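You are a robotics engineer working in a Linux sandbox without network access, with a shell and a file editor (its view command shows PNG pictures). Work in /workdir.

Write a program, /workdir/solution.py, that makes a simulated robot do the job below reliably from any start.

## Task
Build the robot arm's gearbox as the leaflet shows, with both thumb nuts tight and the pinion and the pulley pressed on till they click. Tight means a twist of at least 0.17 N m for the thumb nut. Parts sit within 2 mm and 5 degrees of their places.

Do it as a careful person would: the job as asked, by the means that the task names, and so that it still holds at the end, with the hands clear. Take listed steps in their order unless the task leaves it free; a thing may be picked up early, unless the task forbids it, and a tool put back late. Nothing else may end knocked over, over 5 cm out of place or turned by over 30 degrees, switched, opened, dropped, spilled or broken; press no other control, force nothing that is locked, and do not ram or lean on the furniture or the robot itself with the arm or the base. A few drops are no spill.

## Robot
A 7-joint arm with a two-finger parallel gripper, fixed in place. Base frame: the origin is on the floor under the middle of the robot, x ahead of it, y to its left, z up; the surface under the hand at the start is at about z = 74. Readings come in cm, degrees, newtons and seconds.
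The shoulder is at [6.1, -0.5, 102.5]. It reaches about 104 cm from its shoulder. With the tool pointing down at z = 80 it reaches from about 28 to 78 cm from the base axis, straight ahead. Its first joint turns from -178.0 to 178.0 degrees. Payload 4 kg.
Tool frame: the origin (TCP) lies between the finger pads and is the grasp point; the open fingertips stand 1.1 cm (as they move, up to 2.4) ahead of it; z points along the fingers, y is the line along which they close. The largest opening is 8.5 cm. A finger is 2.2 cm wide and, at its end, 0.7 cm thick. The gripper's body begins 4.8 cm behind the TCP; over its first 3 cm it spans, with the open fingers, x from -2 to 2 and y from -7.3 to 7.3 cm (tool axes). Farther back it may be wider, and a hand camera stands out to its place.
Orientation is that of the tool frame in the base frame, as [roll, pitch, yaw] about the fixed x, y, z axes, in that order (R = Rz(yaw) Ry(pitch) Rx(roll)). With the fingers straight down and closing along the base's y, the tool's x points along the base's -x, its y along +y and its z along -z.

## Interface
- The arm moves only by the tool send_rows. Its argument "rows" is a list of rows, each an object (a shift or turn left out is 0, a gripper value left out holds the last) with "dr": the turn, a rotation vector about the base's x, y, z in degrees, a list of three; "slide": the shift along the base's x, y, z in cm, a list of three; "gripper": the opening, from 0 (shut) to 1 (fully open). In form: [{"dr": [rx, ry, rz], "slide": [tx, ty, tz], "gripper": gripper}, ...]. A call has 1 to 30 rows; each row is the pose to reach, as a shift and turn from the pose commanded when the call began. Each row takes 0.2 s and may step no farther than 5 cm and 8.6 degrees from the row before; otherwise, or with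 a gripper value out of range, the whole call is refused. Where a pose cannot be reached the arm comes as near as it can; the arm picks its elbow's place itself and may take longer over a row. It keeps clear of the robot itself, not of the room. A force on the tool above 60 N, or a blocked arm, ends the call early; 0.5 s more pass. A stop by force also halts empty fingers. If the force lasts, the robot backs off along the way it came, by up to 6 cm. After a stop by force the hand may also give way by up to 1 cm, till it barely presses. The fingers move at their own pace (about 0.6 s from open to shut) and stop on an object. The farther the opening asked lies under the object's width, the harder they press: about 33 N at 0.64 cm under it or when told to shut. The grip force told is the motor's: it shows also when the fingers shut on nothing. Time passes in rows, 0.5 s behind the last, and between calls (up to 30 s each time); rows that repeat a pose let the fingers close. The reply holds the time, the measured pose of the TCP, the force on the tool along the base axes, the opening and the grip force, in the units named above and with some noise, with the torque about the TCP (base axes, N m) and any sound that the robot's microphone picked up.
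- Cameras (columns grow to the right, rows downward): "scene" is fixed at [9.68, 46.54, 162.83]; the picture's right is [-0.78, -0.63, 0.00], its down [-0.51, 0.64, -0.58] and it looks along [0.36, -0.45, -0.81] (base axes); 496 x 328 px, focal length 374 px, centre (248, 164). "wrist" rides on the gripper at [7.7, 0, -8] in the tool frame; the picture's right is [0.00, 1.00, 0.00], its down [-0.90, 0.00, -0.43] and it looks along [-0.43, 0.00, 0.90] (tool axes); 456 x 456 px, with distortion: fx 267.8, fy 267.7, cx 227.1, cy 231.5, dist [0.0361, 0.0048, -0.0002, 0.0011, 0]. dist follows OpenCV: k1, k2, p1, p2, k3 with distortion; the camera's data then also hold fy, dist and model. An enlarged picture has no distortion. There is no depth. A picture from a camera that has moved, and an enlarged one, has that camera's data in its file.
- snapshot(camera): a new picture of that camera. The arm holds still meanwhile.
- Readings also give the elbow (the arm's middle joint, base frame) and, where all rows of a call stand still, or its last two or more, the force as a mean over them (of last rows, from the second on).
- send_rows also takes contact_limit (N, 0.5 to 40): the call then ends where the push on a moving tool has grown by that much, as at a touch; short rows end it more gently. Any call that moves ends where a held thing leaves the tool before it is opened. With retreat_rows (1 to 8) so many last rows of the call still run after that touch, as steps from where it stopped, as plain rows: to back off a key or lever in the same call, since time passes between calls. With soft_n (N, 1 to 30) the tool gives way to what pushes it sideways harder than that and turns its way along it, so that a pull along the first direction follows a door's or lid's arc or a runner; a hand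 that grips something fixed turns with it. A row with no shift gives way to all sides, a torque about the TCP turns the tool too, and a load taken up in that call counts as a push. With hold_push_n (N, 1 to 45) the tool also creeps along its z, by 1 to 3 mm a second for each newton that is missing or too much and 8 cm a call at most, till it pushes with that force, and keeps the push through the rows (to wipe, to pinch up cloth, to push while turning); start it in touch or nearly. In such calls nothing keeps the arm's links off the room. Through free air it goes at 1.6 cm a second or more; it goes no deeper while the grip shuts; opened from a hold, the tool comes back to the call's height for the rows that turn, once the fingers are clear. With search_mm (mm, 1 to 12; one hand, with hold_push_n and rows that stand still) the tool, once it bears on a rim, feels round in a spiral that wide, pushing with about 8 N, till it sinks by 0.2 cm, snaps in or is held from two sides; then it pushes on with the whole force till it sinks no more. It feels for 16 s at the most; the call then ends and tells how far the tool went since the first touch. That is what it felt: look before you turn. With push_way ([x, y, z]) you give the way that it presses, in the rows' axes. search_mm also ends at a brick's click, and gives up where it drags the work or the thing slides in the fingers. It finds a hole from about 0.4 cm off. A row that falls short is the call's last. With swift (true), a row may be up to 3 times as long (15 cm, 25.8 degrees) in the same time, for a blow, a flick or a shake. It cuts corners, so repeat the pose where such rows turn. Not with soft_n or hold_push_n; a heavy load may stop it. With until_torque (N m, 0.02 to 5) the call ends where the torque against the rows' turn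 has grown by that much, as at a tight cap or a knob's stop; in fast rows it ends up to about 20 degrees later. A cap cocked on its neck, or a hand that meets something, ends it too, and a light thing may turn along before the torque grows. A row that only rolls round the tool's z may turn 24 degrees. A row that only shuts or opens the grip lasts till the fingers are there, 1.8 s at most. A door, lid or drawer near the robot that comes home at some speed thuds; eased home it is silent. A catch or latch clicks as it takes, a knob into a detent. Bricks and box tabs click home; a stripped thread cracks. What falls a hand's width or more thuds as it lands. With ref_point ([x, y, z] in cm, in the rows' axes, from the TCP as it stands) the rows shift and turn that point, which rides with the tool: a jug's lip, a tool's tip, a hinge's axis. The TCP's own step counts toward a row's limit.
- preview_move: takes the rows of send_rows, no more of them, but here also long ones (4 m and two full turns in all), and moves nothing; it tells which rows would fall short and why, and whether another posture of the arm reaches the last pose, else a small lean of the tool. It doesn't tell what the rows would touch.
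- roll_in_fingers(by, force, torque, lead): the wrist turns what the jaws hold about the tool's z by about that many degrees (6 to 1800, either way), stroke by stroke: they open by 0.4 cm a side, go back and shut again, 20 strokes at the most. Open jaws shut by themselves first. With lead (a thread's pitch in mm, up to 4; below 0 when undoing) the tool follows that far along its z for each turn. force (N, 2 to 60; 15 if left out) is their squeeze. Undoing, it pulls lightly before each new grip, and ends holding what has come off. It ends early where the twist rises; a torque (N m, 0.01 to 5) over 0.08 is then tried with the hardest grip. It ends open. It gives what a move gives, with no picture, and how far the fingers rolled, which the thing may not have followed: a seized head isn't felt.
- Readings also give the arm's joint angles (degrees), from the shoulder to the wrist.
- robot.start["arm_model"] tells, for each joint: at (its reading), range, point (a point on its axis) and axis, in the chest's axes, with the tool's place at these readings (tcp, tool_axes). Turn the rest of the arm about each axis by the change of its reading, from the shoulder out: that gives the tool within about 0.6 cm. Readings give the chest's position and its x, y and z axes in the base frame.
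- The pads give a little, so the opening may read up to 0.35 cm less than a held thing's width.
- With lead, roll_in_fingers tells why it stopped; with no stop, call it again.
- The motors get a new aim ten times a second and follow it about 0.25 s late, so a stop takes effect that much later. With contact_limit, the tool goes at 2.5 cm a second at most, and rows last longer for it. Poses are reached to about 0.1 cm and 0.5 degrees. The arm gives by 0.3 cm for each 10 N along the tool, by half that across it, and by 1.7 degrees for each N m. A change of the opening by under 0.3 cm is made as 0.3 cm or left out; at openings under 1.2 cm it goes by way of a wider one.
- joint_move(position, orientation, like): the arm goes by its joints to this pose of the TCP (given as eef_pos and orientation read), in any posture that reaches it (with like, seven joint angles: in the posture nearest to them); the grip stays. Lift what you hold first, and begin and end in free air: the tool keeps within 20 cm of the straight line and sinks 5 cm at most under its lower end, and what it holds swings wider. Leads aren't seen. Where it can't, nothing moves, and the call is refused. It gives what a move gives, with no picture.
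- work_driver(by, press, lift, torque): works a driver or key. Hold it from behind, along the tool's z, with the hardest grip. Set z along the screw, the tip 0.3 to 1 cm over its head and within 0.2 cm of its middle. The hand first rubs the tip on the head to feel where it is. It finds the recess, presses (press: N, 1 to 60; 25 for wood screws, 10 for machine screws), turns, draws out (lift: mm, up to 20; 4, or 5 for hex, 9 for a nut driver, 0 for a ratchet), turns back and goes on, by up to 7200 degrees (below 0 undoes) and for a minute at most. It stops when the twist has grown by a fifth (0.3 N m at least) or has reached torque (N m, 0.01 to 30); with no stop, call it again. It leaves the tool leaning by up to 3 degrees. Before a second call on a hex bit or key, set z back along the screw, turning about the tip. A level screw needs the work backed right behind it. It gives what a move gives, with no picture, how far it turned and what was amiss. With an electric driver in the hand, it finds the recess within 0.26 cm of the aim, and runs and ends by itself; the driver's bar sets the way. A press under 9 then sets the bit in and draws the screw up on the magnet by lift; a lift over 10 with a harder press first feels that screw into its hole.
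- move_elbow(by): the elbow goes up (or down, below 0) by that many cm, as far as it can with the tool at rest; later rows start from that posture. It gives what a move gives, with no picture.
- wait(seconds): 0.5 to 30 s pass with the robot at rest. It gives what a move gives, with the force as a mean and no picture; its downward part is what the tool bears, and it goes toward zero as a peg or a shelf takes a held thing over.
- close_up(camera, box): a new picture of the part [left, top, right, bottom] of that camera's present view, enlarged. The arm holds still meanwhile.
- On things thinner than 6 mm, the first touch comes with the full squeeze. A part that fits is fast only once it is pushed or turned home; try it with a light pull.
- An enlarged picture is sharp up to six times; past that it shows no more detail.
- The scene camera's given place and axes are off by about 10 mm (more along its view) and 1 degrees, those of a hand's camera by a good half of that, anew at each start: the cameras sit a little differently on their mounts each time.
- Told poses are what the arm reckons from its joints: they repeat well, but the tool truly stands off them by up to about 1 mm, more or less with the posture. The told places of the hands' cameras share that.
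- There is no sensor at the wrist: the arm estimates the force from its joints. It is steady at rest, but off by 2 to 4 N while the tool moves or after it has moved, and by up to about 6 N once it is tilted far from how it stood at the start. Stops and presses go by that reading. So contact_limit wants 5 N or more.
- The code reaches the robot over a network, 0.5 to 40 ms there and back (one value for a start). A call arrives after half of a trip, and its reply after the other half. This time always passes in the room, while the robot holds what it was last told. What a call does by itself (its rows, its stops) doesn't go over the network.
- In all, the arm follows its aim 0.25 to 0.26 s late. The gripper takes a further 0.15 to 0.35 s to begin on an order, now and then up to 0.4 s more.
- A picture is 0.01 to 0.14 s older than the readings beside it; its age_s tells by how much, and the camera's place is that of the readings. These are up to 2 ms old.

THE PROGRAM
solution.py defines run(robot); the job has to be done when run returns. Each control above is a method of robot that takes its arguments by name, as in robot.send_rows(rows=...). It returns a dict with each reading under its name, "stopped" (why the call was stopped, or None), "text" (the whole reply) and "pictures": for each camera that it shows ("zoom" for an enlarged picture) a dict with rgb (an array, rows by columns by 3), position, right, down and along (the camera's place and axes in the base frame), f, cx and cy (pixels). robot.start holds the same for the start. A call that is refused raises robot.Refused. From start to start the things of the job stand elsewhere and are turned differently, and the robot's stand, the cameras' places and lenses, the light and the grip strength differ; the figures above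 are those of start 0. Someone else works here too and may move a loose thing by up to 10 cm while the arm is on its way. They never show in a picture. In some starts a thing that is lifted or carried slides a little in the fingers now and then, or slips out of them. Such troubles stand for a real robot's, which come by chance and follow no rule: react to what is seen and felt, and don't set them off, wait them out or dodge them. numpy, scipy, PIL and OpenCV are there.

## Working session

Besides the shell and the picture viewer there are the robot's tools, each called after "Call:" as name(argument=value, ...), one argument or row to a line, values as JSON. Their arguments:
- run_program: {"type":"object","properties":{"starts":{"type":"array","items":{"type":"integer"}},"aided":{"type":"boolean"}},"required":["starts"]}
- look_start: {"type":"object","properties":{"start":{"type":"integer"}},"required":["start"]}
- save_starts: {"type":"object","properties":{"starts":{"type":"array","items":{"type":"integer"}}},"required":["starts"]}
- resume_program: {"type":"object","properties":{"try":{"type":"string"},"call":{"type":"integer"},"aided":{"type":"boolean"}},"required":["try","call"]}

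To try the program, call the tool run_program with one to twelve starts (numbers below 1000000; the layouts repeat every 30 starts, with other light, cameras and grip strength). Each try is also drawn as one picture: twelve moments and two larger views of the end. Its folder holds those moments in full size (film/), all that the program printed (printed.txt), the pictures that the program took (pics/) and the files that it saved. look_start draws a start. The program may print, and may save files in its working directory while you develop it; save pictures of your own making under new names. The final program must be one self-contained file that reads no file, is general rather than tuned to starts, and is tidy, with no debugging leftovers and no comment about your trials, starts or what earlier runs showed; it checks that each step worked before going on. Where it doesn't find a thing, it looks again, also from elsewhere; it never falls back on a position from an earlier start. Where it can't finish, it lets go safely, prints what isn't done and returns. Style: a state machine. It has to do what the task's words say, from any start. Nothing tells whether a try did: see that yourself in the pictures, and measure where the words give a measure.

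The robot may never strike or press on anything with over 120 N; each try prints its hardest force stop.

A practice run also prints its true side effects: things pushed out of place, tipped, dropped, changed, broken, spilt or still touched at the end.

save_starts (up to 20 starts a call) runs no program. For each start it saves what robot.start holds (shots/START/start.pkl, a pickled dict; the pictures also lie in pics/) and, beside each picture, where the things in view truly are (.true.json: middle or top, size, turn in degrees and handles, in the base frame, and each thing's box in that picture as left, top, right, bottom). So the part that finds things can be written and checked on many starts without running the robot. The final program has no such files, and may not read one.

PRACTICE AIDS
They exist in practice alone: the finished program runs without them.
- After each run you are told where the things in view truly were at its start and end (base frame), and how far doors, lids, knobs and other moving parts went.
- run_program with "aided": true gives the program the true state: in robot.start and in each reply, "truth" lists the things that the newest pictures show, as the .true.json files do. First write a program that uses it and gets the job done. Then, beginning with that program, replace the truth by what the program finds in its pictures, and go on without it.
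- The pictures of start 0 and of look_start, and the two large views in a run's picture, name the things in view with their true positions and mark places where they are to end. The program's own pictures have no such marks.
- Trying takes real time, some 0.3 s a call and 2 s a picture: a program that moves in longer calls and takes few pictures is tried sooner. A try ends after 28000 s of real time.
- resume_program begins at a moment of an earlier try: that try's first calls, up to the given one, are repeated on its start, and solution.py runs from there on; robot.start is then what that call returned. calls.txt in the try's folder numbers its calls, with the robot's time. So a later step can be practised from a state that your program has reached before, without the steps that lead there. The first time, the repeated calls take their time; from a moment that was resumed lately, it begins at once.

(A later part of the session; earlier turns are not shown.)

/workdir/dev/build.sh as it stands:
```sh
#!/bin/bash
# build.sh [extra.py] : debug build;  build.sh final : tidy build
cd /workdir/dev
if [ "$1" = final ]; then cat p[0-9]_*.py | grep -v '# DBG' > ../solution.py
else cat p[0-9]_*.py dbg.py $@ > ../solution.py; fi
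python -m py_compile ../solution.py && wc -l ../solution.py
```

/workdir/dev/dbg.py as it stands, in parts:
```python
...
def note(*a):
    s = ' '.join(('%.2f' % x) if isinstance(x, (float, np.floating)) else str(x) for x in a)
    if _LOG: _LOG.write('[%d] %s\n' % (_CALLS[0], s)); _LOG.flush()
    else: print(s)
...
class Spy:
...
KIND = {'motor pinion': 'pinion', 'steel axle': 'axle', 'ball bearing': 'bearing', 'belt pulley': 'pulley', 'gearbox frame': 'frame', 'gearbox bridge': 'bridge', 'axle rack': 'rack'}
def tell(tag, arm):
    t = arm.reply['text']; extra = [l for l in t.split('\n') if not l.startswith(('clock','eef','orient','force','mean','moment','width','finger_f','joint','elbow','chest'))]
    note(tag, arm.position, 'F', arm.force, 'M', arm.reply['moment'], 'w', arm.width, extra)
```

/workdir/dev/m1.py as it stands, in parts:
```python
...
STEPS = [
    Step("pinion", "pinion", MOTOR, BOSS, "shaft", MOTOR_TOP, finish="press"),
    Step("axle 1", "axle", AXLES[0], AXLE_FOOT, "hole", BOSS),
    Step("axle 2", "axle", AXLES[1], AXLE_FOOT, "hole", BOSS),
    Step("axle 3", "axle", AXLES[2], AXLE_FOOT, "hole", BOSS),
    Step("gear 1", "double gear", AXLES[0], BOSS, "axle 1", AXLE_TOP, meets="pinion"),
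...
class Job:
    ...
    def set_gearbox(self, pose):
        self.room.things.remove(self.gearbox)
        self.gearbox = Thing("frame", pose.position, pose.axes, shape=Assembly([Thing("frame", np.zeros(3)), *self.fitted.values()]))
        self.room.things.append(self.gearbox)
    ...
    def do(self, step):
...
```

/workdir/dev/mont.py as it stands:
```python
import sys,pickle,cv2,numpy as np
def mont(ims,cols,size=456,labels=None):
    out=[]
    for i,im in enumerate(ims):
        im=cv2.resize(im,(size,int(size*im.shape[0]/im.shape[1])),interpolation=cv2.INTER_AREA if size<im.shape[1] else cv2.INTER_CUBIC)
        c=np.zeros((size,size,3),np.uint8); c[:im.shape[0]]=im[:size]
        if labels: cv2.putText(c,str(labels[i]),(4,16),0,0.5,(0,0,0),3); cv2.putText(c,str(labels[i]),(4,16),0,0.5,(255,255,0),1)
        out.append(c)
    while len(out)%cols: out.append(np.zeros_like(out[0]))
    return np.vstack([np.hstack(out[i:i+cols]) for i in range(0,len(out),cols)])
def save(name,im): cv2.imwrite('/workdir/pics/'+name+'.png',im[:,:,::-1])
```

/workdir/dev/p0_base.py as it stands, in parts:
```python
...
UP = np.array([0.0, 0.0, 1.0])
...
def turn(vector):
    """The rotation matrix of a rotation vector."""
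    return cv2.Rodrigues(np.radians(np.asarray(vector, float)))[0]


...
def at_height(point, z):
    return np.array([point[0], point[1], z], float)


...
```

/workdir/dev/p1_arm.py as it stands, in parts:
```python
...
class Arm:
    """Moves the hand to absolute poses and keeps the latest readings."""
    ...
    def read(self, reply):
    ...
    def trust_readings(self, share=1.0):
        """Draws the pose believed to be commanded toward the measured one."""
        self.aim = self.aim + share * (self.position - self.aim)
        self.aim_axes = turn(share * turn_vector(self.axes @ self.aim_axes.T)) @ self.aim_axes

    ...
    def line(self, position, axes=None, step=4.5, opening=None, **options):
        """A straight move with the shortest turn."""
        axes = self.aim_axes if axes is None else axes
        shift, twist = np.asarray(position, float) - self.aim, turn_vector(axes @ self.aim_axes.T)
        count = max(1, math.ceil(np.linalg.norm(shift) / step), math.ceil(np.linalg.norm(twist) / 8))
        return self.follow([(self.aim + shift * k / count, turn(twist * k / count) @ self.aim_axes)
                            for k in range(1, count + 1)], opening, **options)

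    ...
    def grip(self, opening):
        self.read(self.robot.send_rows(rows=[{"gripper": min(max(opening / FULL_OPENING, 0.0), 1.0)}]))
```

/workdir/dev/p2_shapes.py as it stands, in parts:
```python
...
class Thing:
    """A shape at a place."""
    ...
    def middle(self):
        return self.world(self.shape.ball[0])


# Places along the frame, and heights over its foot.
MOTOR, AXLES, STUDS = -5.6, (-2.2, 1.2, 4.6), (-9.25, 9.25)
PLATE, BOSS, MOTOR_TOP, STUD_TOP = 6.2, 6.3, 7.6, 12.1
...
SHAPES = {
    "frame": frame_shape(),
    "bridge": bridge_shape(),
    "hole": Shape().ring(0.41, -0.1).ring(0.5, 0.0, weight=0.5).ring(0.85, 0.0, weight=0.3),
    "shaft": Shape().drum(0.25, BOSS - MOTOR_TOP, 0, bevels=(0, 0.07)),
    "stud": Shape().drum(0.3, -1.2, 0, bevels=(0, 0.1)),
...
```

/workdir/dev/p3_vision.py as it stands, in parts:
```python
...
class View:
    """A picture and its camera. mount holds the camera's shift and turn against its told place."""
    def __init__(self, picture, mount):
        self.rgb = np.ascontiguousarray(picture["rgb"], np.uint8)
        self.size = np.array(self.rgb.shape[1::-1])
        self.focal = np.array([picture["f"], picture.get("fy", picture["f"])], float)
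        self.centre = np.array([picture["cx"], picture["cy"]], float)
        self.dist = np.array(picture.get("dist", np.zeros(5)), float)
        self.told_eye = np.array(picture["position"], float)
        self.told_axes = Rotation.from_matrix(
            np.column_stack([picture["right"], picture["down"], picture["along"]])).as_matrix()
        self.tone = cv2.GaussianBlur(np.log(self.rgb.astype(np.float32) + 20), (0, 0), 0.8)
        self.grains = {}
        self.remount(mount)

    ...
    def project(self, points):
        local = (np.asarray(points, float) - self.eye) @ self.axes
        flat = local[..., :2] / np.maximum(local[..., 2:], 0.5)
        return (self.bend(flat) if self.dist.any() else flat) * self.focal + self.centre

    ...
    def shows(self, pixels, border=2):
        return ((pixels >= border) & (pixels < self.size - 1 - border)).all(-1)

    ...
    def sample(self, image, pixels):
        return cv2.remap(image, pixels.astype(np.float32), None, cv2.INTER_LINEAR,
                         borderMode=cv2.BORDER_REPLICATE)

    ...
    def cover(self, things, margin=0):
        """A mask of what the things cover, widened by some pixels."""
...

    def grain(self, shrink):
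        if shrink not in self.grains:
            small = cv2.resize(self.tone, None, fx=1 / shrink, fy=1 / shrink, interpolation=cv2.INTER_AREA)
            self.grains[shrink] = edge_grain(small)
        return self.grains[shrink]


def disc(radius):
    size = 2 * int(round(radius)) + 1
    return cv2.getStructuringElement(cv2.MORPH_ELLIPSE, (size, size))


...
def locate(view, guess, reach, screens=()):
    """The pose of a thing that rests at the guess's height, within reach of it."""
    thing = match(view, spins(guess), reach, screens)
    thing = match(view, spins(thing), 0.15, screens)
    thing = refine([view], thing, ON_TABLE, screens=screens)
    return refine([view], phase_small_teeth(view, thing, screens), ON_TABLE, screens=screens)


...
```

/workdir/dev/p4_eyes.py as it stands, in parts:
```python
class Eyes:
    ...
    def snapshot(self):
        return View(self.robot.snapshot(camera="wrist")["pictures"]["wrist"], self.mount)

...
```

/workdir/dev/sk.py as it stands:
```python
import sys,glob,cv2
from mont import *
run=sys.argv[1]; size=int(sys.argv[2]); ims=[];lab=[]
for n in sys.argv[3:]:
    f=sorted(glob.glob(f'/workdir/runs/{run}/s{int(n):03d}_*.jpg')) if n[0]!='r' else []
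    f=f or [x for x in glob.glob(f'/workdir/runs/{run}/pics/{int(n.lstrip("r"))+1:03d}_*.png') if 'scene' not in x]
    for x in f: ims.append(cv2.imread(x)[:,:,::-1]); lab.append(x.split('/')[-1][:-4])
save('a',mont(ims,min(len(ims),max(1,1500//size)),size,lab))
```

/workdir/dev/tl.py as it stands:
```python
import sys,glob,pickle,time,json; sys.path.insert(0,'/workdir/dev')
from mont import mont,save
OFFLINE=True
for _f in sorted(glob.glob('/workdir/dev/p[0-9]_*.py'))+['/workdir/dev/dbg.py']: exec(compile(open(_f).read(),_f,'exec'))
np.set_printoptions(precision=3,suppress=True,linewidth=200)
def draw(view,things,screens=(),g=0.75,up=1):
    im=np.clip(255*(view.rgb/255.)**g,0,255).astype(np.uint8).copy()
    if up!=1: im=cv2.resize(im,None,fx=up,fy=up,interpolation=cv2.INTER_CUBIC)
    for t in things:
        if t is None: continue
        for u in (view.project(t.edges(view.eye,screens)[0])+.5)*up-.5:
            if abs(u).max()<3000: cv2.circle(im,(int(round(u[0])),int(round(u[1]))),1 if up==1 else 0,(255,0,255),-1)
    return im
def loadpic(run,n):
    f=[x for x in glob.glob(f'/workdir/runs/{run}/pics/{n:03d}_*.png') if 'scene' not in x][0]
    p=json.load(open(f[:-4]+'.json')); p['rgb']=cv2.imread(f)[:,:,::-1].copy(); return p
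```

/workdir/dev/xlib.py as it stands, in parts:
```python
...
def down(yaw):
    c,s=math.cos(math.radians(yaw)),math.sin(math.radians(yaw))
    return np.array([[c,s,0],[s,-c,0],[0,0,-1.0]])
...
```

```bash
cd /workdir/runs/012_start0; tail -n +3 log.txt | grep -v -E 'look|down|width|spin| open' | cut -c1-330
```

```text
[25] frame [52.66  3.08 74.05] -89.94 true [52.5  3.  74. ] -90.00
[25] ===== pinion
[32] grip [-0.18 -0.01  2.66] 0.05 0.46 free [-0.21  0.    2.7 ] [-0.8   0.62 -0.19]
[35] held [-0.19 -0.    2.66] 0.25 0.44 free [-0.15 -0.01  2.61] [ 0.49 -0.23  0.43] 2.29
[36] box [-0.  0.  0.] 0.01 0.72 peg [-0.  0. -0.] 0.76
[38]    settle [-0.06 -0.03  0.  ] [0.  0.1 0.1]
[39]    settle [0.03 0.03 0.02] [-0.1  0.   0.1]
[40]    settle [ 0.03  0.   -0.01] [0.  0.1 0.1]
[41] insert [-0.04  0.02  1.17] seat 6.30 [-0.4  1.3  0.5] True
[42] search [52.57  8.76 83.04] F [0.3 0.8 1.9] M [-0.19, 0.06, 0.08] w 2.29 ['the tool went since the first touch: [-0.07, -0.05, -1.19]', 'heard: snap', 'stopped in row 10: it sank and bears again, or is held from two sides; the commanded pose is now the measured one']
[42] [ 0.05 -0.01  0.02]
[46] check [-0.    0.01  0.02] 0.81 0.42 0.66
[46] truth [('motor pinion', array([-5.51, -0.14,  6.95]), [80.3, 81.7], 0)]
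[46] ===== axle 1
[52] grip [-0.1   0.03  5.22] 0.08 0.42 free [-0.35 -0.03  5.53] [ 0.3   0.84 -0.21]
[55] held [-0.08  0.01  5.22] 0.46 0.55 free [-0.12 -0.01  5.32] [0.1  0.72 0.05] 0.81
[56] box [-0.    0.01 -0.  ] -0.01 0.74 peg [ 0.  0. -0.] 0.87
[58]    settle [-0.06 -0.02  0.08] [ 0.  -0.   0.1]
[59]    settle [ 0.02  0.04 -0.06] [ 0.  -0.1  0.1]
[60]    settle [0.01 0.01 0.05] [ 0.  -0.   0.1]
[61] insert [-0.02 -0.03 -0.05] seat 5.00 [ 0.  -0.1  1.8] True
[65] check [ 0.01 -0.01  0.05] 0.54 0.79 0.64
[65] truth [('steel axle', array([-2.12, -0.15,  7.85]), [79.0, 84.8], 0)]
[65] ===== axle 2
[71] grip [-0.51 -0.04  5.16] 0.05 0.19 free [-0.82 -0.11  5.63] [-0.27  2.41 -1.8 ]
[74] held [-0.59 -0.09  5.16] 0.17 0.38 free [-0.89 -0.09  5.47] [-0.16  0.89  0.19] 0.81
[75] box [ 0.01  0.01 -0.  ] 0.07 0.80 peg [ 0.  0. -0.] 0.87
[77]    settle [ 0.   -0.02  0.02] [ 0.1  0.  -0. ]
[78]    settle [-0.01  0.   -0.06] [ 0.1 -0.1 -0. ]
[79]    settle [-0.02  0.01  0.05] [ 0.  -0.1 -0. ]
[80] insert [-0.    0.02  1.25] seat 5.00 [-0.8  0.3  1.2] True
[81] search [52.56  2.02 84.21] F [0.5 0.4 0.8] M [-0.06, -0.05, -0.04] w 0.81 ['the tool went since the first touch: [-0.23, -0.38, -1.31]', 'stopped in row 10: it sank and bears again, or is held from two sides; the commanded pose is now the measured one']
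[81] [ 0.45 -0.14 -0.05]
[85] check [0.   0.01 0.07] 0.36 0.79 1.03
[85] truth [('steel axle', array([ 1.26, -0.15,  7.85]), [79.0, 84.8], 0)]
[85] ===== axle 3
[91] grip [-0.15  0.03  5.16] 0.02 0.47 free [-0.29  0.01  5.34] [ 0.02  0.58 -0.6 ]
[94] held [-0.14  0.01  5.16] 0.15 0.49 free [-0.14 -0.02  5.19] [0.31 0.45 0.05] 0.81
[95] box [-0.01 -0.01 -0.  ] 0.03 0.77 peg [ 0. -0. -0.] 0.86
[97]    settle [0.01 0.05 0.05] [ 0.1  0.1 -0.1]
[98]    settle [-0.01 -0.03 -0.06] [ 0.1  0.1 -0.1]
[99]    settle [-0.02 -0.05  0.02] [ 0.1  0.1 -0.1]
[100] insert [-0.04 -0.05  1.02] seat 5.00 [-0.1  0.9  0.9] True
[101] search [52.63 -1.61 84.17] F [-1.3  4.5  8. ] M [-0.01, 0.09, -0.04] w 0.81 ['the tool went since the first touch: [-0.01, -0.02, -0.01]']
[101] [-0.04 -0.04 -0.09]
[105] check [-0.02  0.01  0.01] 0.36 0.64 -1.77
[105] truth [('steel axle', array([ 4.66, -0.14,  7.85]), [79.0, 84.8], 0)]
[105] ===== gear 1
[111] grip [-0.07  0.    3.58] 0.21 0.43 free [-0.06  0.01  3.58] [-0.33  0.24 -0.11]
[114] held [-0.07  0.01  3.58] 0.44 0.43 free [-0.06  0.01  3.58] [-0.08  0.04 -0.03] 2.29
[115] box [-0.04  0.02 -0.  ] 0.04 0.64 peg [-0.   -0.01 -0.  ] 0.65
[117]    settle [-0.01 -0.06  0.  ] [0.22 0.28 0.01]
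[118]    settle [-0.03  0.09  0.02] [0.22 0.28 0.11]
[119]    settle [ 0.   -0.02  0.01] [0.22 0.28 0.11]
[121] insert [ 0.01  0.03 -0.03] seat 6.30 [0.1 0.8 2.8] True
[125] check [-0.01  0.04  0.04] 0.46 0.45 -2.84
[125] truth [('double gear', array([-2.12, -0.14,  7.35]), [80.3, 82.6], 0)]
[125] ===== spacer 2
[131] grip [-0.14 -0.    2.63] 0.04 0.74 free [-0.12  0.    2.61] [-0.1   0.13 -0.01]
[134] held [-0.13  0.01  2.62] 0.15 0.76 free [-0.12  0.02  2.6 ] [-0.25 -0.1  -2.82] 1.37
[135] box [-0.01  0.01 -0.  ] -0.03 0.63 peg [ 0. -0.  0.] 0.68
[137]    settle [ 0.04 -0.04  0.07] [0.  0.1 0. ]
[138]    settle [-0.05 -0.02 -0.06] [0.  0.1 0. ]
[139]    settle [0.03 0.05 0.02] [0. 0. 0.]
[140] insert [ 0.02 -0.02  0.88] seat 6.30 [ 0.7 -0.1  1.7] False
[144] check [-0.   -0.01  0.02] 0.18 0.76 0.03
[144] truth [('short spacer', array([ 1.28, -0.17,  6.85]), [80.3, 81.5], 0)]
[144] ===== spacer 3
[150] grip [-0.13 -0.01  3.3 ] 0.11 0.67 free [-0.14 -0.02  3.3 ] [0.25 0.02 0.  ]
[153] held [-0.12 -0.01  3.29] 0.21 0.66 free [-0.11 -0.01  3.28] [ 0.18  0.04 -0.  ] 1.41
[154] box [ 0.01 -0.02  0.  ] 0.08 0.61 peg [-0. -0.  0.] 0.57
[156]    settle [0.02 0.02 0.  ] [ 0.  -0.1 -0.1]
[157]    settle [-0.03  0.03  0.  ] [ 0.  -0.  -0.1]
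[158]    settle [-0.02  0.04  0.  ] [ 0.  -0.1 -0.1]
[160] insert [-0.02  0.03 -0.02] seat 6.30 [ 0.2 -0.1  0.8] True
[164] check [0.02 0.03 0.06] 0.34 0.82 -0.49
[164] truth [('long spacer', array([ 4.69, -0.18,  7.45]), [80.3, 82.7], 0)]
[164] ===== gear 2
[170] grip [ 0.22 -0.31  3.62] 0.01 0.07 free [ 0.18 -0.31  3.7 ] [ 0.13  0.4  -0.19]
[173] held [ 0.22 -0.27  3.62] 0.34 0.07 free [ 0.25 -0.27  3.58] [ 0.16 -0.03  0.05] 0.00
[174] box [ 0.04 -0.02  0.  ] -0.09 0.52 peg [ 0.   -0.01  0.  ] 0.66
[176]    settle [ 0.03 -0.01  0.  ] [ 0.   -0.    0.23]
[177]    settle [ 0.01 -0.    0.04] [-0.01  0.1   0.23]
[178]    settle [-0.03 -0.02 -0.04] [-0.01  0.1   0.23]
[179] insert [-0.06  0.1   2.  ] seat 7.50 [-0.3  0.5  1.6] True
[180] search [53.04  1.87 87.22] F [-0.4 -0.9  8.9] M [-0.14, -0.11, 0.0] w 0.00 ['the tool went since the first touch: [0.0, 0.16, 0.01]']
[180] [-0.24  0.14  2.02]
[181] more [-0.25  0.11  2.02] True
[185] check [ 0.04 -0.03  0.92] 0.38 0.07 17.98
[185] truth []
[185] ===== spacer 1
[191] grip [-0.14 -0.01  2.65] 0.08 0.66 free [-0.11  0.    2.62] [-0.49  0.24 -2.31]
[194] held [-0.13  0.01  2.64] 0.29 0.76 free [-0.1   0.02  2.6 ] [-0.19 -0.01  0.22] 1.41
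[195] box [ 0.   -0.01  0.  ] -0.06 0.33 peg [-0. -0.  0.] 0.78
[197]    settle [ 0.   -0.04  0.03] [0. 0. 0.]
[198]    settle [0.03 0.05 0.03] [0. 0. 0.]
[199]    settle [-0.09  0.   -0.05] [0. 0. 0.]
[200] insert [-0.01  0.08 -0.06] seat 8.60 [-1.7  1.2  5.7] False
[204] check [-0.02  0.09 -0.09] 0.32 0.71 -0.04
[204] truth [('short spacer', array([-2.22, -0.04,  9.15]), [82.6, 83.8], 0)]
[204] ===== output gear
[210] grip [-0.14 -0.04  3.7 ] 0.52 0.38 free [-0.08 -0.05  3.67] [0.33 0.57 0.34]
[213] held [-0.12 -0.04  3.69] 0.78 0.37 free [-0.07 -0.06  3.66] [0.3  0.3  0.19] 1.63
[214] box [ 0.    0.04 -0.  ] 0.07 0.40 peg [ 0. -0. -0.] 0.71
[216]    settle [ 0.05 -0.02  0.04] [ 0.1  -0.01  0.09]
[217]    settle [-0.03 -0.02 -0.09] [ 0.1  -0.01  0.09]
[218]    settle [ 0.01 -0.    0.04] [ 0.1  -0.01  0.09]
[219] insert [ 0.04  0.03 -0.03] seat 8.70 [0.  0.9 2.1] True
[223] check [ 0.07  0.03 -0.05] 0.33 0.32 0.35
[223] truth [('output gear', array([ 4.71, -0.14, 10.65]), [82.7, 86.7], 0)]
[223] ===== pillar 1
[229] grip [-0.11 -0.01  4.03] 0.08 0.77 free [-0.11 -0.01  4.04] [0.05 0.04 0.03]
[232] held [-0.1   0.    4.02] 0.20 0.75 free [-0.09 -0.    4.  ] [ 0.07 -0.09 -0.01] 1.66
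[233] box [0.02 0.01 0.  ] 0.04 0.45 peg [ 0.04 -0.01  0.  ] 0.71
[235]    settle [-0.02  0.02 -0.04] [0.1 0.  0.1]
[236]    settle [-0.07  0.01  0.06] [ 0.  -0.   0.1]
[237]    settle [ 0.06  0.01 -0.1 ] [ 0.  -0.   0.1]
[239] insert [ 0.04 -0.02 -0.06] seat 6.20 [-0.4  0.7  5.9] False
[243] check [ 0.03  0.01 -0.03] 0.14 0.82 0.00
[243] truth [('pillar', array([-9.19, -0.13,  7.95]), [80.2, 83.9], 0)]
[243] ===== pillar 2
[249] grip [-0.21 -0.01  4.06] 0.14 0.74 free [-0.2  -0.    4.04] [-0.08 -0.06 -0.59]
[252] held [-0.2  -0.01  4.05] 0.38 0.76 free [-0.19 -0.01  4.02] [ 0.04 -0.14  0.07] 1.66
[253] box [ 0.04  0.03 -0.  ] -0.03 0.44 peg [-0.05 -0.01 -0.  ] 0.72
[255]    settle [-0.07  0.    0.04] [-0.  -0.  -0.1]
[256]    settle [-0.    0.    0.02] [ 0.  -0.1 -0.1]
[257]    settle [-0.02 -0.01  0.01] [ 0.  -0.1 -0.1]
[259] insert [-0.07  0.01 -0.07] seat 6.20 [-2.6 -0.1  6.1] False
[263] check [-0.05 -0.02 -0.03] 0.31 0.66 0.00
[263] truth [('pillar', array([ 9.25, -0.15,  7.95]), [80.2, 83.9], 0)]
[263] ===== bridge
[269] grip [-0.06 -0.01  2.34] 0.05 0.73 free [-0.07 -0.01  2.36] [ 0.31 -0.06 -0.  ]
[272] held [-0.07 -0.01  2.35] 0.26 0.72 free [-0.08 -0.02  2.36] [ 0.38 -0.03 -0.  ] 4.81
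[273] box [ 0.01 -0.01  0.  ] 0.06 0.32 peg [ 0.01 -0.03 -0.  ] 0.24
[275]    settle [-0.06  0.01  0.02] [0.   0.   0.03]
[276]    settle [ 0.   -0.    0.04] [-0.   -0.1   0.03]
[277]    settle [ 0.08 -0.01  0.03] [0.   0.   0.03]
[278] insert [-0.02  0.02 -0.02] seat 9.90 [0.2 0.4 4.8] False
[282] check [-0.03  0.   -0.05] 0.28 0.70 -0.11
[282] truth [('gearbox bridge', array([ 0.02, -0.15, 10.35]), [83.9, 84.9], 0)]
[282] ===== nut 1
[288] grip [-0.19 -0.01  2.85] 0.10 0.38 free [-0.23 -0.02  2.97] [-0.08  2.47 -0.08]
[291] held [-0.2   0.    2.86] 0.25 0.41 free [-0.29 -0.01  3.02] [0.29 1.75 0.06] 2.11
[292] box [-0.07 -0.    0.  ] 0.01 0.51 peg [ 0.05 -0.   -0.  ] 0.67
[294]    settle [-0.01 -0.05  0.04] [ 0.1 -0.1 -0. ]
[295]    settle [-0.02 -0.02 -0.06] [ 0.1  0.  -0. ]
[296]    settle [0.02 0.02 0.02] [0. 0. 0.]
[297] insert [ 0.09 -0.06  0.51] seat 10.90 [-0.7  0.1  1.3] True
[298] roll [52.51 12.31 88.07] F [-1.3 -0.6  0.3] M [-0.08, -0.18, -0.04] w 3.26 ['fingers rolled: 1000.0', 'strokes: 6']
[298] [0.01 0.15 0.24]
[299] roll [52.54 12.3  87.83] F [-0.4 -0.5  1. ] M [-0.01, -0.04, -0.04] w 3.26 ['fingers rolled: 900.0', 'strokes: 6']
[299] [ 0.06  0.17 -0.  ]
[300] roll [52.47 12.32 87.83] F [-1.2  1.2  0.7] M [-0.2, -0.21, -0.15] w 3.26 ['fingers rolled: 244.0', 'strokes: 4', 'stopped: the twist at the wrist rose to the torque asked for']
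[300] [-0.13 -0.23 -0.01]
[304] check [-0.01  0.02  0.05] 0.86 0.46 2.38
[304] truth [('thumb nut', array([-9.12, -0.16, 11.55]), [84.9, 86.3], 0)]
[304] ===== nut 2
[304] Traceback (most recent call last):
  File "solution.py", line 1118, in run
    for step in STEPS: job.do(step)
                       ~~~~~~^^^^^^
  File "solution.py", line 1032, in do
    part = min([t for t in room.things if t.kind == step.kind], key=lambda t: apart(t.position, self.gearbox.position))
ValueError: min() iterable argument is empty
```

```bash
cd /workdir/runs/012_start0; grep -E '=====|look|down|spin' log.txt | cut -c1-100 | paste - - - - - | cut -c1-260 | head -16; grep -A1 -E '^\[(16[4-9])\]' replies.txt | cut -c1-200; cd /workdir/dev; python sk.py 012_start0 370 67 71 74 166 170 r269 r272 273 r288 292 r304 r223
```

```text
[25] ===== pinion	[28] look [ 0.07  0.05 -0.  ] 0.41 38.39	[30] down 1.46 [ 0.02  0.05 -0.  ] None	[36] spin 0.00 [-0.05 -0.06  0.02]	[46] ===== axle 1
[48] look [0.18 0.03 0.  ] 0.59 -86.10	[50] down 1.40 [-0.03  0.02 -0.08] None	[56] spin 0.00 [-0.03 -0.06  0.04]	[65] ===== axle 2	[67] look [0.14 0.04 0.01] 0.63 -84.21
[69] down 1.41 [ 0.07  0.01 -0.11] None	[75] spin 0.00 [-0.03 -0.03  0.06]	[85] ===== axle 3	[87] look [ 0.12  0.03 -0.01] 0.64 -87.07	[89] down 1.49 [-0.   -0.01  0.05] None
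[95] spin 0.00 [-0.01  0.06  0.05]	[105] ===== gear 1	[107] look [0.07 0.13 0.04] 0.39 -72.64	[109] down 1.47 [ 0.   -0.02 -0.03] None	[115] spin -4.59 [-0.03 -0.06  0.06]
[125] ===== spacer 2	[127] look [0.2  0.02 0.  ] 0.86 34.89	[129] down 1.45 [ 0.02 -0.   -0.06] None	[135] spin 0.00 [-0.04 -0.08  0.02]	[144] ===== spacer 3
[146] look [0.12 0.07 0.  ] 0.87 30.63	[148] down 1.42 [0.01 0.   0.03] None	[154] spin 0.00 [-0.05  0.08  0.02]	[164] ===== gear 2	[166] look [-2.27  0.61 -0.  ] 0.06 36.54
[168] down 1.48 [ 0.03  0.02 -0.  ] None	[174] spin 6.73 [-0.02 -0.03  0.02]	[185] ===== spacer 1	[187] look [ 0.13  0.07 -0.  ] 0.89 -79.04	[189] down 1.49 [ 0.02  0.03 -0.05] None
[195] spin 0.00 [-0.03 -0.02  0.04]	[204] ===== output gear	[206] look [0.07 0.14 0.05] 0.34 25.75	[208] down 1.49 [-0.04 -0.06 -0.02] None	[214] spin -5.31 [-0.04  0.05  0.05]
[223] ===== pillar 1	[225] look [ 0.18  0.07 -0.05] 0.90 141.89	[227] down 1.49 [ 0.01  0.01 -0.04] None	[233] spin 0.00 [-0.05 -0.04  0.04]	[243] ===== pillar 2
[245] look [ 0.15  0.06 -0.05] 0.91 11.12	[247] down 1.49 [ 0.06 -0.02 -0.03] None	[253] spin 0.00 [-0.09  0.05  0.03]	[263] ===== bridge	[265] look [0.13 0.08 0.04] 0.69 -84.27
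[267] down 1.22 [-0.05  0.03 -0.04] None	[273] spin 0.13 [-0.06  0.06  0.03]	[282] ===== nut 1	[284] look [0.15 0.08 0.01] 0.48 -112.52	[286] down 1.49 [ 0.   -0.02 -0.1 ] None
[292] spin 0.00 [-0.05 -0.06  0.03]	[304] ===== nut 2			
[164] close_up {'camera': 'wrist', 'box': [170.33266188785143, 176.008557002056, 270.1555970086721, 275.8314921228766]}
    4.57 times; it has an f, cx and cy of its own
[165] send_rows {'rows': (20, {'slide': [-11.02, 32.81, -7.2], 'dr': [0.0, -0.0, 119.97], 'gripper': 0.42})}
    clock: 264.8 | eef_pos: [41.56, 31.26, 83.3] | orientation: [-179.9, 0.1, 30.1] | force: [0.2, 0.7, 1.2] | moment: [-0.19, 0.07, -0.09] | width: 3.55 | finger_force: 0.1 | joint angles: [33.0, 37.
[166] close_up {'camera': 'wrist', 'box': [156.11229830520648, 164.5722529509177, 287.79249239343005, 296.2524470391413]}
    3.47 times; it has an f, cx and cy of its own
[167] send_rows {'rows': (2, {'slide': [-2.26, 0.59, -3.5], 'dr': [-0.01, -0.04, 6.51]})}
    clock: 265.9 | eef_pos: [39.31, 31.81, 79.8] | orientation: [-179.9, -0.2, 36.7] | force: [0.7, -0.4, 0.9] | moment: [-0.11, 0.06, -0.05] | width: 3.55 | finger_force: 0.0 | joint angles: [35.0, 3
[168] send_rows {'rows': (6, {'slide': [0.01, 0.0, -2.15], 'dr': [0.0, 0.0, 0.0]}), 'contact_limit': 10}
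    clock: 267.6 | eef_pos: [39.36, 31.83, 77.65] | orientation: [-179.9, -0.2, 36.6] | force: [0.3, 0.1, 1.3] | moment: [-0.14, 0.02, 0.05] | width: 3.55 | finger_force: 0.1 | joint angles: [35.5, 42
[169] send_rows {'rows': (1, {'gripper': 0.0})}
    clock: 268.8 | eef_pos: [39.36, 31.82, 77.65] | orientation: [-179.9, -0.2, 36.6] | force: [0.3, 0.1, 1.3] | mean force: [0.25, 0.1, 1.3] | moment: [-0.13, 0.02, 0.04] | width: 0.0 | finger_force:
```

View /workdir/pics/a.png

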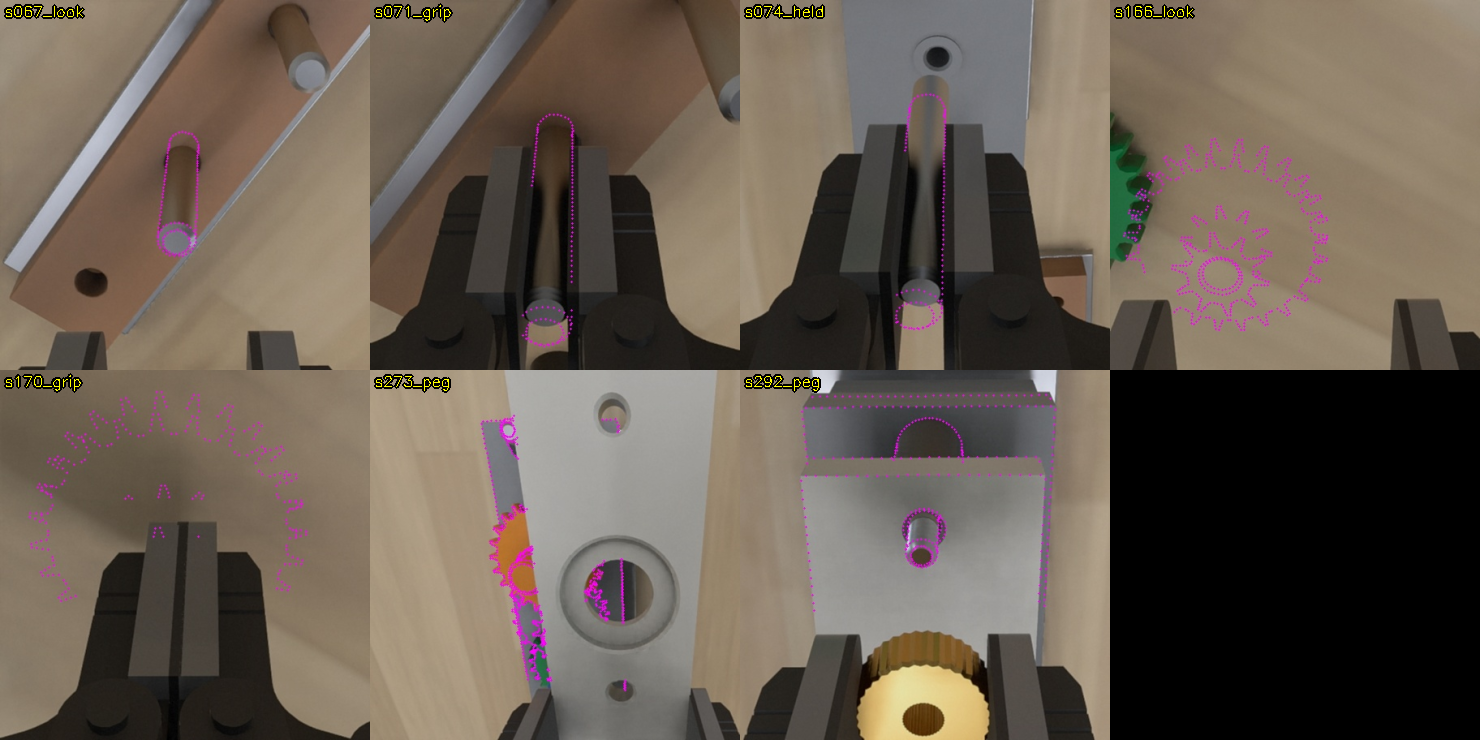

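```bash
cd /workdir/dev; sed -i 's/(-9.25, 9.25)/(-9.2, 9.2)/' p2_shapes.py; cat > x2.py <<'EOF'
def run(robot):
    robot = Spy(robot)
    robot.start = dict(robot.start, pictures=robot.snapshot(camera='wrist')['pictures'])
    job = Job(robot); job.eyes.mount = np.array([0.51, -0.1, 0.2, -0.23, -0.22, 0.32])
    for s in STEPS[:14]:
        if s.name != 'gear 2': job.fitted[s.name] = Thing(s.kind, [s.x, 0, s.seat])
    job.gearbox = Thing('frame', [52.66, 3.08, 74.05], turn([0, 0, -89.95]))
    job.room.things = [job.gearbox, Thing('thumb nut', [58, -33.1, 74]), Thing('bearing', [50.9, 42.2, 74]), Thing('pulley', [71.5, 21.7, 74])]
    job.set_gearbox(job.gearbox)
    try:
        for step in STEPS[14:]: job.do(step)
    except Exception: note(traceback.format_exc()); print('crash')
EOF
./build.sh m1.py x2.py
```

```text
1131 ../solution.py
```

Call:
resume_program(
  try="012_start0",
  call=303,
  aided=true,
)

```text
start 0: the program ran to its end; ended at 905 s after 61 calls; force stops 0; side effects: none; picture: runs/013_start0/film.png
truly, at the start (base frame, cm): gearbox frame middle [52.5, 3.0, 80.0], turned -90.0 degrees; steel axle middle [58.2, -18.2, 77.3], turned -86.0 degrees; steel axle middle [58.5, -22.6, 77.3], turned -86.0 degrees; steel axle middle [58.8, -27.0, 77.3], turned -86.0 degrees; double gear middle [41.6, 31.2, 75.1], turned -6.0 degrees; double gear middle [47.5, 20.3, 75.1], turned -110.0 degrees; output gear middle [51.6, 34.3, 76.0], turned 19.0 degrees; short spacer middle [67.8, -25.0, 74.6], turned -79.0 degrees; short spacer middle [47.9, -19.4, 74.6], turned 36.0 degrees; long spacer middle [40.4, -4.3, 75.2], turned 29.0 degrees; pillar middle [71.6, -16.4, 75.8], turned 15.0 degrees; pillar middle [52.8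, -15.6, 75.8], turned 137.0 degrees; gearbox bridge middle [68.3, -0.6, 74.5], turned -84.0 degrees; ball bearing middle [50.9, 42.2, 74.5], turned 138.0 degrees; motor pinion middle [69.8, 29.9, 74.7], turned 38.0 degrees; thumb nut middle [56.2, 22.4, 74.7], turned -113.0 degrees
truly, at the end (base frame, cm): gearbox frame middle [52.5, 2.9, 80.0], turned -90.0 degrees; steel axle middle [52.5, 5.1, 81.9], turned 54.0 degrees; double gear middle [36.5, 38.7, 75.1], turned -7.0 degrees; double gear middle [52.5, 5.1, 81.4], turned -59.0 degrees; pillar middle [52.5, -6.3, 82.0], turned -64.0 degrees; gearbox bridge middle [52.5, 2.9, 84.4], turned -90.0 degrees; ball bearing middle [52.6, -1.7, 84.9], turned 9.0 degrees; thumb nut middle [52.5, 12.1, 85.6], turned -56.0 degrees; thumb nut middle [52.6, -6.3, 85.6], turned -118.0 degrees; belt pulley middle [52.6, -1.7, 86.4], turned 10.0 degrees; axle rack middle [58.5, -22.6, 74.9], turned -86.0 degrees; gearbox leaflet middle [86.3, -5.9, 87.3], turned -87.0 degrees
```

```bash
cd /workdir/runs/013_start0; cat log.txt | grep -v -E 'look|down|width|spin| open|settle' | cut -c1-330
```

```text
[1] ===== nut 2
[7] grip [-0.08  0.06  2.9 ] 0.12 0.43 free [-0.16  0.03  3.06] [ 1.21  2.63 -0.2 ]
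[10] held [-0.09  0.06  2.9 ] 0.29 0.39 free [-0.21  0.03  3.09] [ 0.59  1.93 -0.17] 2.11
[11] box [ 0.05 -0.05 -0.  ] -0.02 0.53 peg [-0.01  0.01 -0.  ] 0.66
[16] insert [-0.02  0.01  0.54] seat 10.90 [-1.   0.   1.3] True
[17] roll [52.6  -6.18 88.14] F [-2.2 -0.2  0.2] M [-0.09, -0.4, 0.01] w 3.26 ['fingers rolled: 850.0', 'strokes: 6']
[17] [0.07 0.18 0.32]
[18] roll [52.62 -6.22 87.85] F [-1.9  1.2  0.3] M [-0.4, -0.36, -0.04] w 3.26 ['fingers rolled: 900.0', 'strokes: 6']
[18] [0.11 0.17 0.03]
[19] roll [52.65 -6.18 87.75] F [-0.6  0.2  1.3] M [0.03, -0.1, -0.04] w 3.26 ['fingers rolled: 399.0', 'strokes: 5', 'stopped: the twist at the wrist rose to the torque asked for']
[19] [ 0.01 -0.02 -0.07]
[23] check [-0.05  0.07 -0.17] 2.53 0.43 -0.60
[23] truth [('thumb nut', array([ 9.27, -0.01, 11.55]), [84.9, 86.3], 0)]
[23] ===== bearing
[29] grip [-0.05  0.06  2.8 ] 0.20 0.88 free [-0.04  0.06  2.79] [-0.08  0.16  0.24]
[32] held [-0.05  0.06  2.79] 0.42 0.87 free [-0.04  0.06  2.79] [-0.01  0.04 -0.  ] 3.44
[33] box [-0.02  0.09 -0.  ] -0.06 0.49 peg [-0.01  0.03  0.  ] 0.40
[38] insert [ 0.01  0.01 -0.03] seat 10.40 [-1.6  0.4  5.9] False
[42] check [-0.02  0.02 -0.05] 0.35 0.84 0.72
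[42] truth [('ball bearing', array([ 4.66, -0.05, 10.85]), [84.4, 85.4], 0)]
[42] ===== pulley
[48] grip [-0.09  0.06  2.56] 0.13 0.71 free [-0.1   0.06  2.57] [-0.05 -0.11  0.08]
[51] held [-0.1   0.06  2.57] 0.39 0.70 free [-0.1   0.06  2.57] [ 0.03 -0.07  0.01] 3.33
[52] box [-0.    0.03 -0.  ] -0.01 0.63 peg [-0.02  0.02 -0.  ] 0.55
[57] insert [-0.06  0.03  0.17] seat 11.50 [-0.9  1.   1.8] True
[61] check [-0.04  0.06  0.18] 0.21 0.71 0.01
[61] truth [('belt pulley', array([ 4.64, -0.06, 12.35]), [85.7, 87.1], 0)]
```

```bash
cd /workdir/runs/013_start0; grep -c heard replies.txt; grep -B1 heard replies.txt ../012_start0/replies.txt | sed 's/| eef_pos.*width/../' | cut -c1-420; tail -8 calls.txt; grep -A1 -E '^\[(1[6-9]|57)\]' replies.txt | cut -c1-150; cd /workdir/dev; cat > x1.py <<'EOF'
def pic(robot, kind):
    robot.close_up(camera='wrist', box=[157, 190, 297, 330])
    note('   ', [(t['name'], t['centre'], t['foot_top_z'], t['tilt'], t['yaw']) for t in robot.truth if kind in t['name']])
def run(robot):
    robot = Spy(robot); arm = Arm(robot); tell('start', arm); pic(robot, 'pulley')
    for n in (8, 12, 16, 20):
        arm.read(robot.send_rows(rows=[{}] * 8, hold_push_n=n)); tell('push', arm); pic(robot, 'pulley'); note(list(arm.reply))
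    arm.trust_readings(); arm.line(arm.aim + UP * 0.3, step=0.1); arm.grip(5); arm.line(arm.aim + UP * 3); arm.grip(0)
    arm.line(arm.aim - UP * 4, step=0.15, contact_limit=6); tell('touch', arm)
    for n in (25, 45):
        arm.read(robot.send_rows(rows=[{}] * 12, hold_push_n=n)); tell('push', arm); pic(robot, 'pulley')
    arm.trust_readings(); arm.line(arm.aim + UP * 4, step=0.5); tell('up', arm); pic(robot, 'pulley')
EOF
./build.sh x1.py
```

```text
0
../012_start0/replies.txt-[42] send_rows {'rows': (10, {}), 'hold_push_n': 18, 'search_mm': 2}
../012_start0/replies.txt:    clock: 60.0 ..: 2.29 | finger_force: 32.5 | joint angles: [-3.3, 38.8, -21.4, 98.1, 18.4, 46.2, 63.4] | joints allow a turn about the tool's z of: [310.0, -150.0] | the tool went since the first touch: [-0.07, -0.05, -1.19] | heard: snap | stopped in row 10: it sank and bears again, or is held from two sides; the commanded pose is now the measured one
357 895.4 s send_rows
358 896.7 s send_rows
359 897.9 s send_rows
360 900.9 s send_rows
361 902.0 s send_rows
362 903.4 s send_rows
363 904.6 s send_rows
364 904.6 s close_up
[16] send_rows {'rows': (12, {'slide': [0.0, 0.0, -1.8], 'dr': [0.0, 0.0, 0.0]}), 'contact_limit': 6}
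    clock: 666.8 | eef_pos: [52.6, -6.23, 88.36] | orientation: [-179.8, 0.0, -89.9] | force: [-1.0, 0.0, 1.3] | moment: [0.02, -0.13, 0.07] | width: 
[17] roll_in_fingers {'by': 1800, 'force': 15, 'torque': 0.25, 'lead': 1.0}
    clock: 727.0 | eef_pos: [52.6, -6.18, 88.14] | orientation: [-179.5, 0.5, 139.6] | force: [-2.2, -0.2, 0.2] | mean force: [-2.43, -0.36, 0.19] | m
[18] roll_in_fingers {'by': 1800, 'force': 15, 'torque': 0.25, 'lead': 1.0}
    clock: 797.4 | eef_pos: [52.62, -6.22, 87.85] | orientation: [-179.1, 0.0, 138.7] | force: [-1.9, 1.2, 0.3] | mean force: [-2.03, 1.29, 0.39] | mo
[19] roll_in_fingers {'by': 1800, 'force': 15, 'torque': 0.25, 'lead': 1.0}
    clock: 846.8 | eef_pos: [52.65, -6.18, 87.75] | orientation: [179.4, 0.3, -45.2] | force: [-0.6, 0.2, 1.3] | mean force: [-0.62, 0.21, 1.34] | mom
--
[57] send_rows {'rows': (12, {'slide': [0.0, 0.0, -1.8], 'dr': [0.0, 0.0, 0.0]}), 'contact_limit': 6}
    clock: 900.9 | eef_pos: [52.67, -1.67, 88.27] | orientation: [180.0, 0.1, -89.8] | force: [-0.9, 1.0, 1.8] | moment: [-0.2, -0.09, 0.1] | width: 3
960 ../solution.py
```

```bash
cd /workdir/dev; cat > t2.py <<'EOF'
from tl import *
C=pickle.load(open('cal.pkl','rb')); ims=[]
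for s in (15,):
    L,T,S=pickle.load(open(f'/workdir/runs/008_start{s}/log.pkl','rb'))
    ims+=[p['rgb'] for t,p,r in L if t=='survey']+[S['scene']['rgb']]
save('a',mont(ims,4,400))
EOF
python t2.py
```

```text
(no output)
```

View /workdir/pics/a.png

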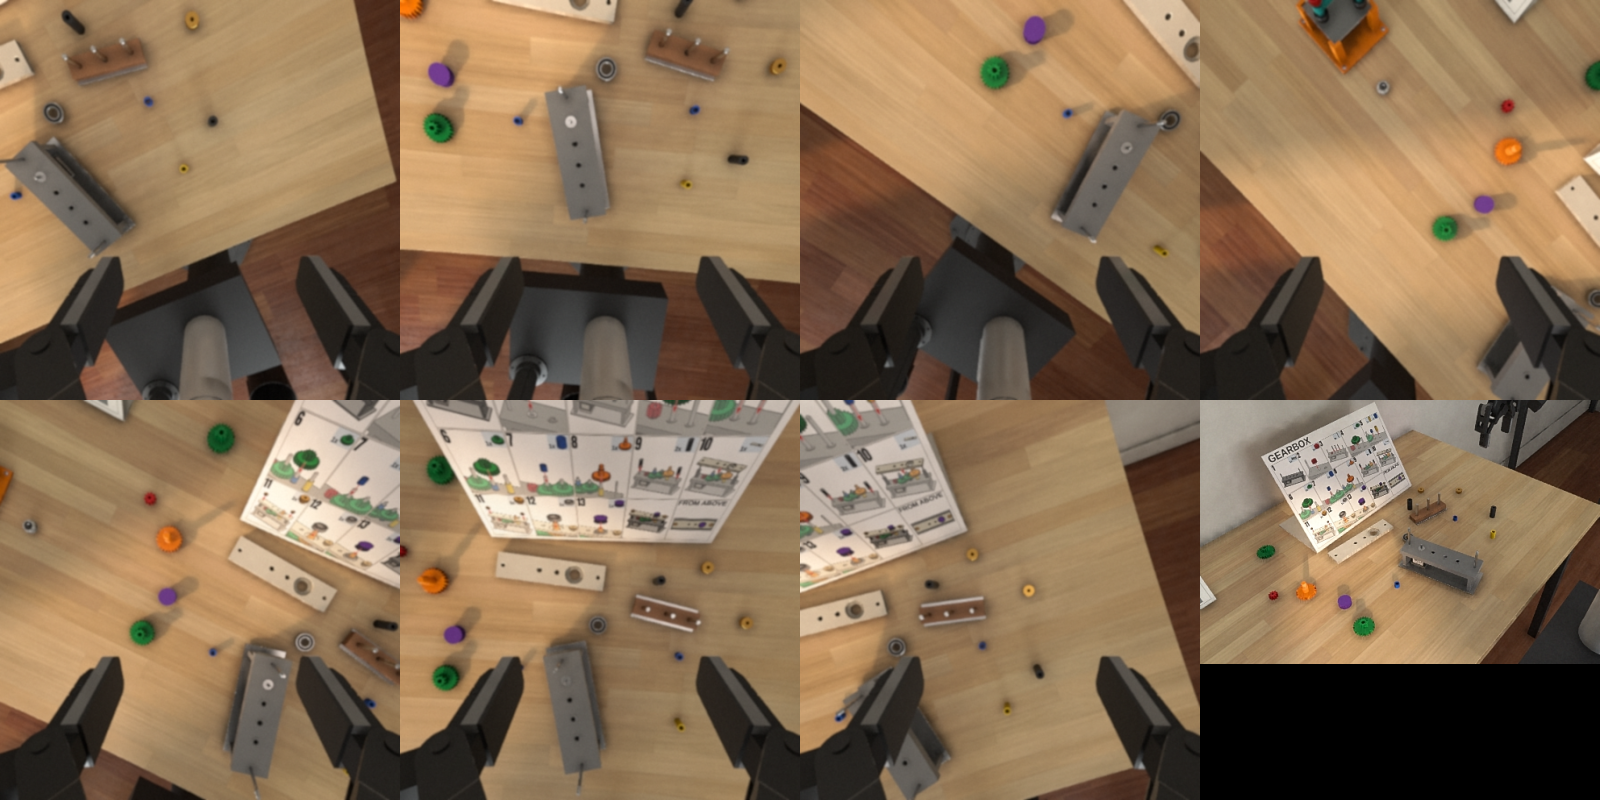

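```bash
cd /workdir/dev; cat > t2.py <<'EOF'
from tl import *
import collections
C=pickle.load(open('cal.pkl','rb')); ims=[]; col=collections.defaultdict(list)
for s in (4,8,9,10,15,17):
    L,T,S=pickle.load(open(f'/workdir/runs/008_start{s}/log.pkl','rb'))
    print(s,[(t['name'],t['centre'],t['size'],t['yaw'],t['tilt'],t['foot_top_z']) for t in T if KIND.get(t['name'],t['name']) not in SHAPES or 'rack' in t['name']])
    for t,p,r in L:
        if isinstance(t,tuple) and KIND.get(t[0],t[0]) in SHAPES:
            k=KIND.get(t[0],t[0]); v=View(p,C[s][0]); th=locate(v,Thing(k,at_height(t[1],74.4 if k=='axle' else 74)),1.2)
            m=cv2.erode(v.cover([th]).astype(np.uint8),disc(3))>0
            c=np.median(v.tone[m],0); g=np.median(v.tone.reshape(-1,3),0)
            col[k].append(np.r_[c[0]-c[1],c[2]-c[1],g[0]-g[1],g[2]-g[1],(c-g).mean(),th.score])
for k,v in col.items():
    v=np.array(v); print(k,len(v),'mean',v.mean(0).round(2),'min',v.min(0).round(2),'max',v.max(0).round(2))
import glob,json
for f in glob.glob('/workdir/shots/*/pics/*.true.json'):
    d=json.load(open(f)); d=d if isinstance(d,list) else d.get('things',d)
    for t in d:
        if 'leaf' in t['name'] or 'rack' in t['name']: print(f.split('/')[3],t['name'],t['centre'],t['size'],t.get('yaw'),t.get('tilt'))
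EOF
python t2.py | cut -c1-700
```

```text
4 []
8 []
9 []
10 []
15 []
17 []
axle 18 mean [ 0.25 -0.27  0.16 -0.25 -0.4   0.64] min [ 0.06 -0.34  0.11 -0.31 -0.54  0.5 ] max [ 0.3  -0.11  0.25 -0.17 -0.26  0.75]
pillar 12 mean [ 0.06 -0.12  0.15 -0.25 -0.83  0.8 ] min [ 0.   -0.23  0.1  -0.29 -1.07  0.67] max [ 0.11 -0.01  0.2  -0.16 -0.64  0.89]
thumb nut 6 mean [ 0.21 -0.6   0.14 -0.25 -0.14  0.62] min [ 0.06 -0.67  0.09 -0.29 -0.43  0.56] max [ 0.29 -0.41  0.19 -0.18  0.24  0.67]
double gear 12 mean [-0.81 -0.54  0.16 -0.27 -0.62  0.4 ] min [-0.98 -0.63  0.11 -0.34 -0.74  0.31] max [-0.65 -0.44  0.23 -0.19 -0.51  0.44]
bearing 6 mean [ 0.12 -0.22  0.16 -0.25 -0.4   0.79] min [ 0.09 -0.24  0.11 -0.31 -0.44  0.61] max [ 0.15 -0.17  0.2  -0.18 -0.35  0.89]
short spacer 12 mean [-0.26  0.34  0.16 -0.25 -0.59  0.78] min [-0.32  0.2   0.11 -0.34 -0.82  0.63] max [-0.19  0.45  0.24 -0.11 -0.42  0.85]
output gear 6 mean [ 0.51 -0.91  0.19 -0.26 -0.34  0.39] min [ 0.41 -1.26  0.12 -0.33 -0.4   0.31] max [ 0.64 -0.71  0.28 -0.18 -0.28  0.44]
pinion 6 mean [ 1.05 -0.01  0.16 -0.26 -0.63  0.45] min [ 0.84 -0.07  0.12 -0.3  -0.72  0.41] max [ 1.16  0.08  0.2  -0.18 -0.55  0.48]
long spacer 6 mean [ 0.22 -1.11  0.14 -0.25 -0.51  0.73] min [ 0.2  -1.24  0.1  -0.28 -0.64  0.67] max [ 0.25 -0.87  0.17 -0.19 -0.37  0.79]
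```

```bash
cd /workdir/dev; python - <<'EOF'
s=open('p3_vision.py').read()
s=s.replace('''    def grain(self, shrink):''','''    def from_above(self, middle, span, scale):
        """The picture as a camera at the same place would take it looking straight down."""
        count, focal = round(span * scale), scale * (self.eye[2] - middle[2])
        corner = middle + np.array([-span / 2, span / 2, 0])
        grid = corner + np.mgrid[:count, :count].T.transpose(1, 0, 2)[..., ::-1] @ np.array([[1, 0, 0], [0, -1, 0]]) / scale
        pixels = self.project(grid)
        view = View({"rgb": self.sample(self.rgb, pixels), "f": focal, "position": self.eye,
                     "cx": (self.eye[0] - corner[0]) * scale, "cy": (corner[1] - self.eye[1]) * scale,
                     "right": [1, 0, 0], "down": [0, -1, 0], "along": -UP}, np.zeros(6))
        view.blind = ~self.shows(pixels, 4) | (self.sample(self.blind.astype(np.uint8), pixels) > 0)
        return view

    def grain(self, shrink):''')
s=s.replace("grid = corner + np.mgrid[:count, :count].T.transpose(1, 0, 2)[..., ::-1] @ np.array([[1, 0, 0], [0, -1, 0]]) / scale","grid = corner + np.mgrid[:count, :count].T @ np.array([[1, 0, 0], [0, -1, 0]]) / scale")
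s=s.replace("        self.grains = {}\n","        self.blind = np.zeros(self.rgb.shape[:2], bool)\n        self.grains = {}\n")
open('p3_vision.py','w').write(s)
EOF
cat > t2.py <<'EOF'
from tl import *
m=np.array([0.51,-0.1,0.2,-0.23,-0.22,0.32]); ims=[]
R=Thing('rack',[58.65,-22.56,74],turn([0,0,-86]))
for n in (48,67,87):
    v=View(loadpic('012_start0',n+1) if 0 else loadpic('012_start0',n),m)
    u=v.from_above(np.array([58.65,-22.56,75.8]),16,30); ims.append(draw(u,[R]))
save('a',mont(ims,3,480))
EOF
ls /workdir/runs/012_start0/pics | sed -n 30,50p | tr '\n' ' '; python t2.py
```

```text
025_zoom.png 027_zoom.json 027_zoom.png 030_zoom.json 030_zoom.png 034_zoom.json 034_zoom.png 038_zoom.json 038_zoom.png 042_zoom.json 042_zoom.png 043_zoom.json 043_zoom.png 055_zoom.json 055_zoom.png 058_zoom.json 058_zoom.png 062_zoom.json 062_zoom.png 067_zoom.json 067_zoom.png Traceback (most recent call last):
  File "/workdir/dev/t2.py", line 5, in <module>
    v=View(loadpic('012_start0',n+1) if 0 else loadpic('012_start0',n),m)
                                               ~~~~~~~^^^^^^^^^^^^^^^^
  File "/workdir/dev/tl.py", line 15, in loadpic
    f=[x for x in glob.glob(f'/workdir/runs/{run}/pics/{n:03d}_*.png') if 'scene' not in x][0]
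      ~~~~~~~~~~~~~~~~~~~~~~~~~~~~~~~~~~~~~~~~~~~~~~~~~~~~~~~~~~~~~~~~~~~~~~~~~~~~~~~~~~~~~^^^
IndexError: list index out of range
```

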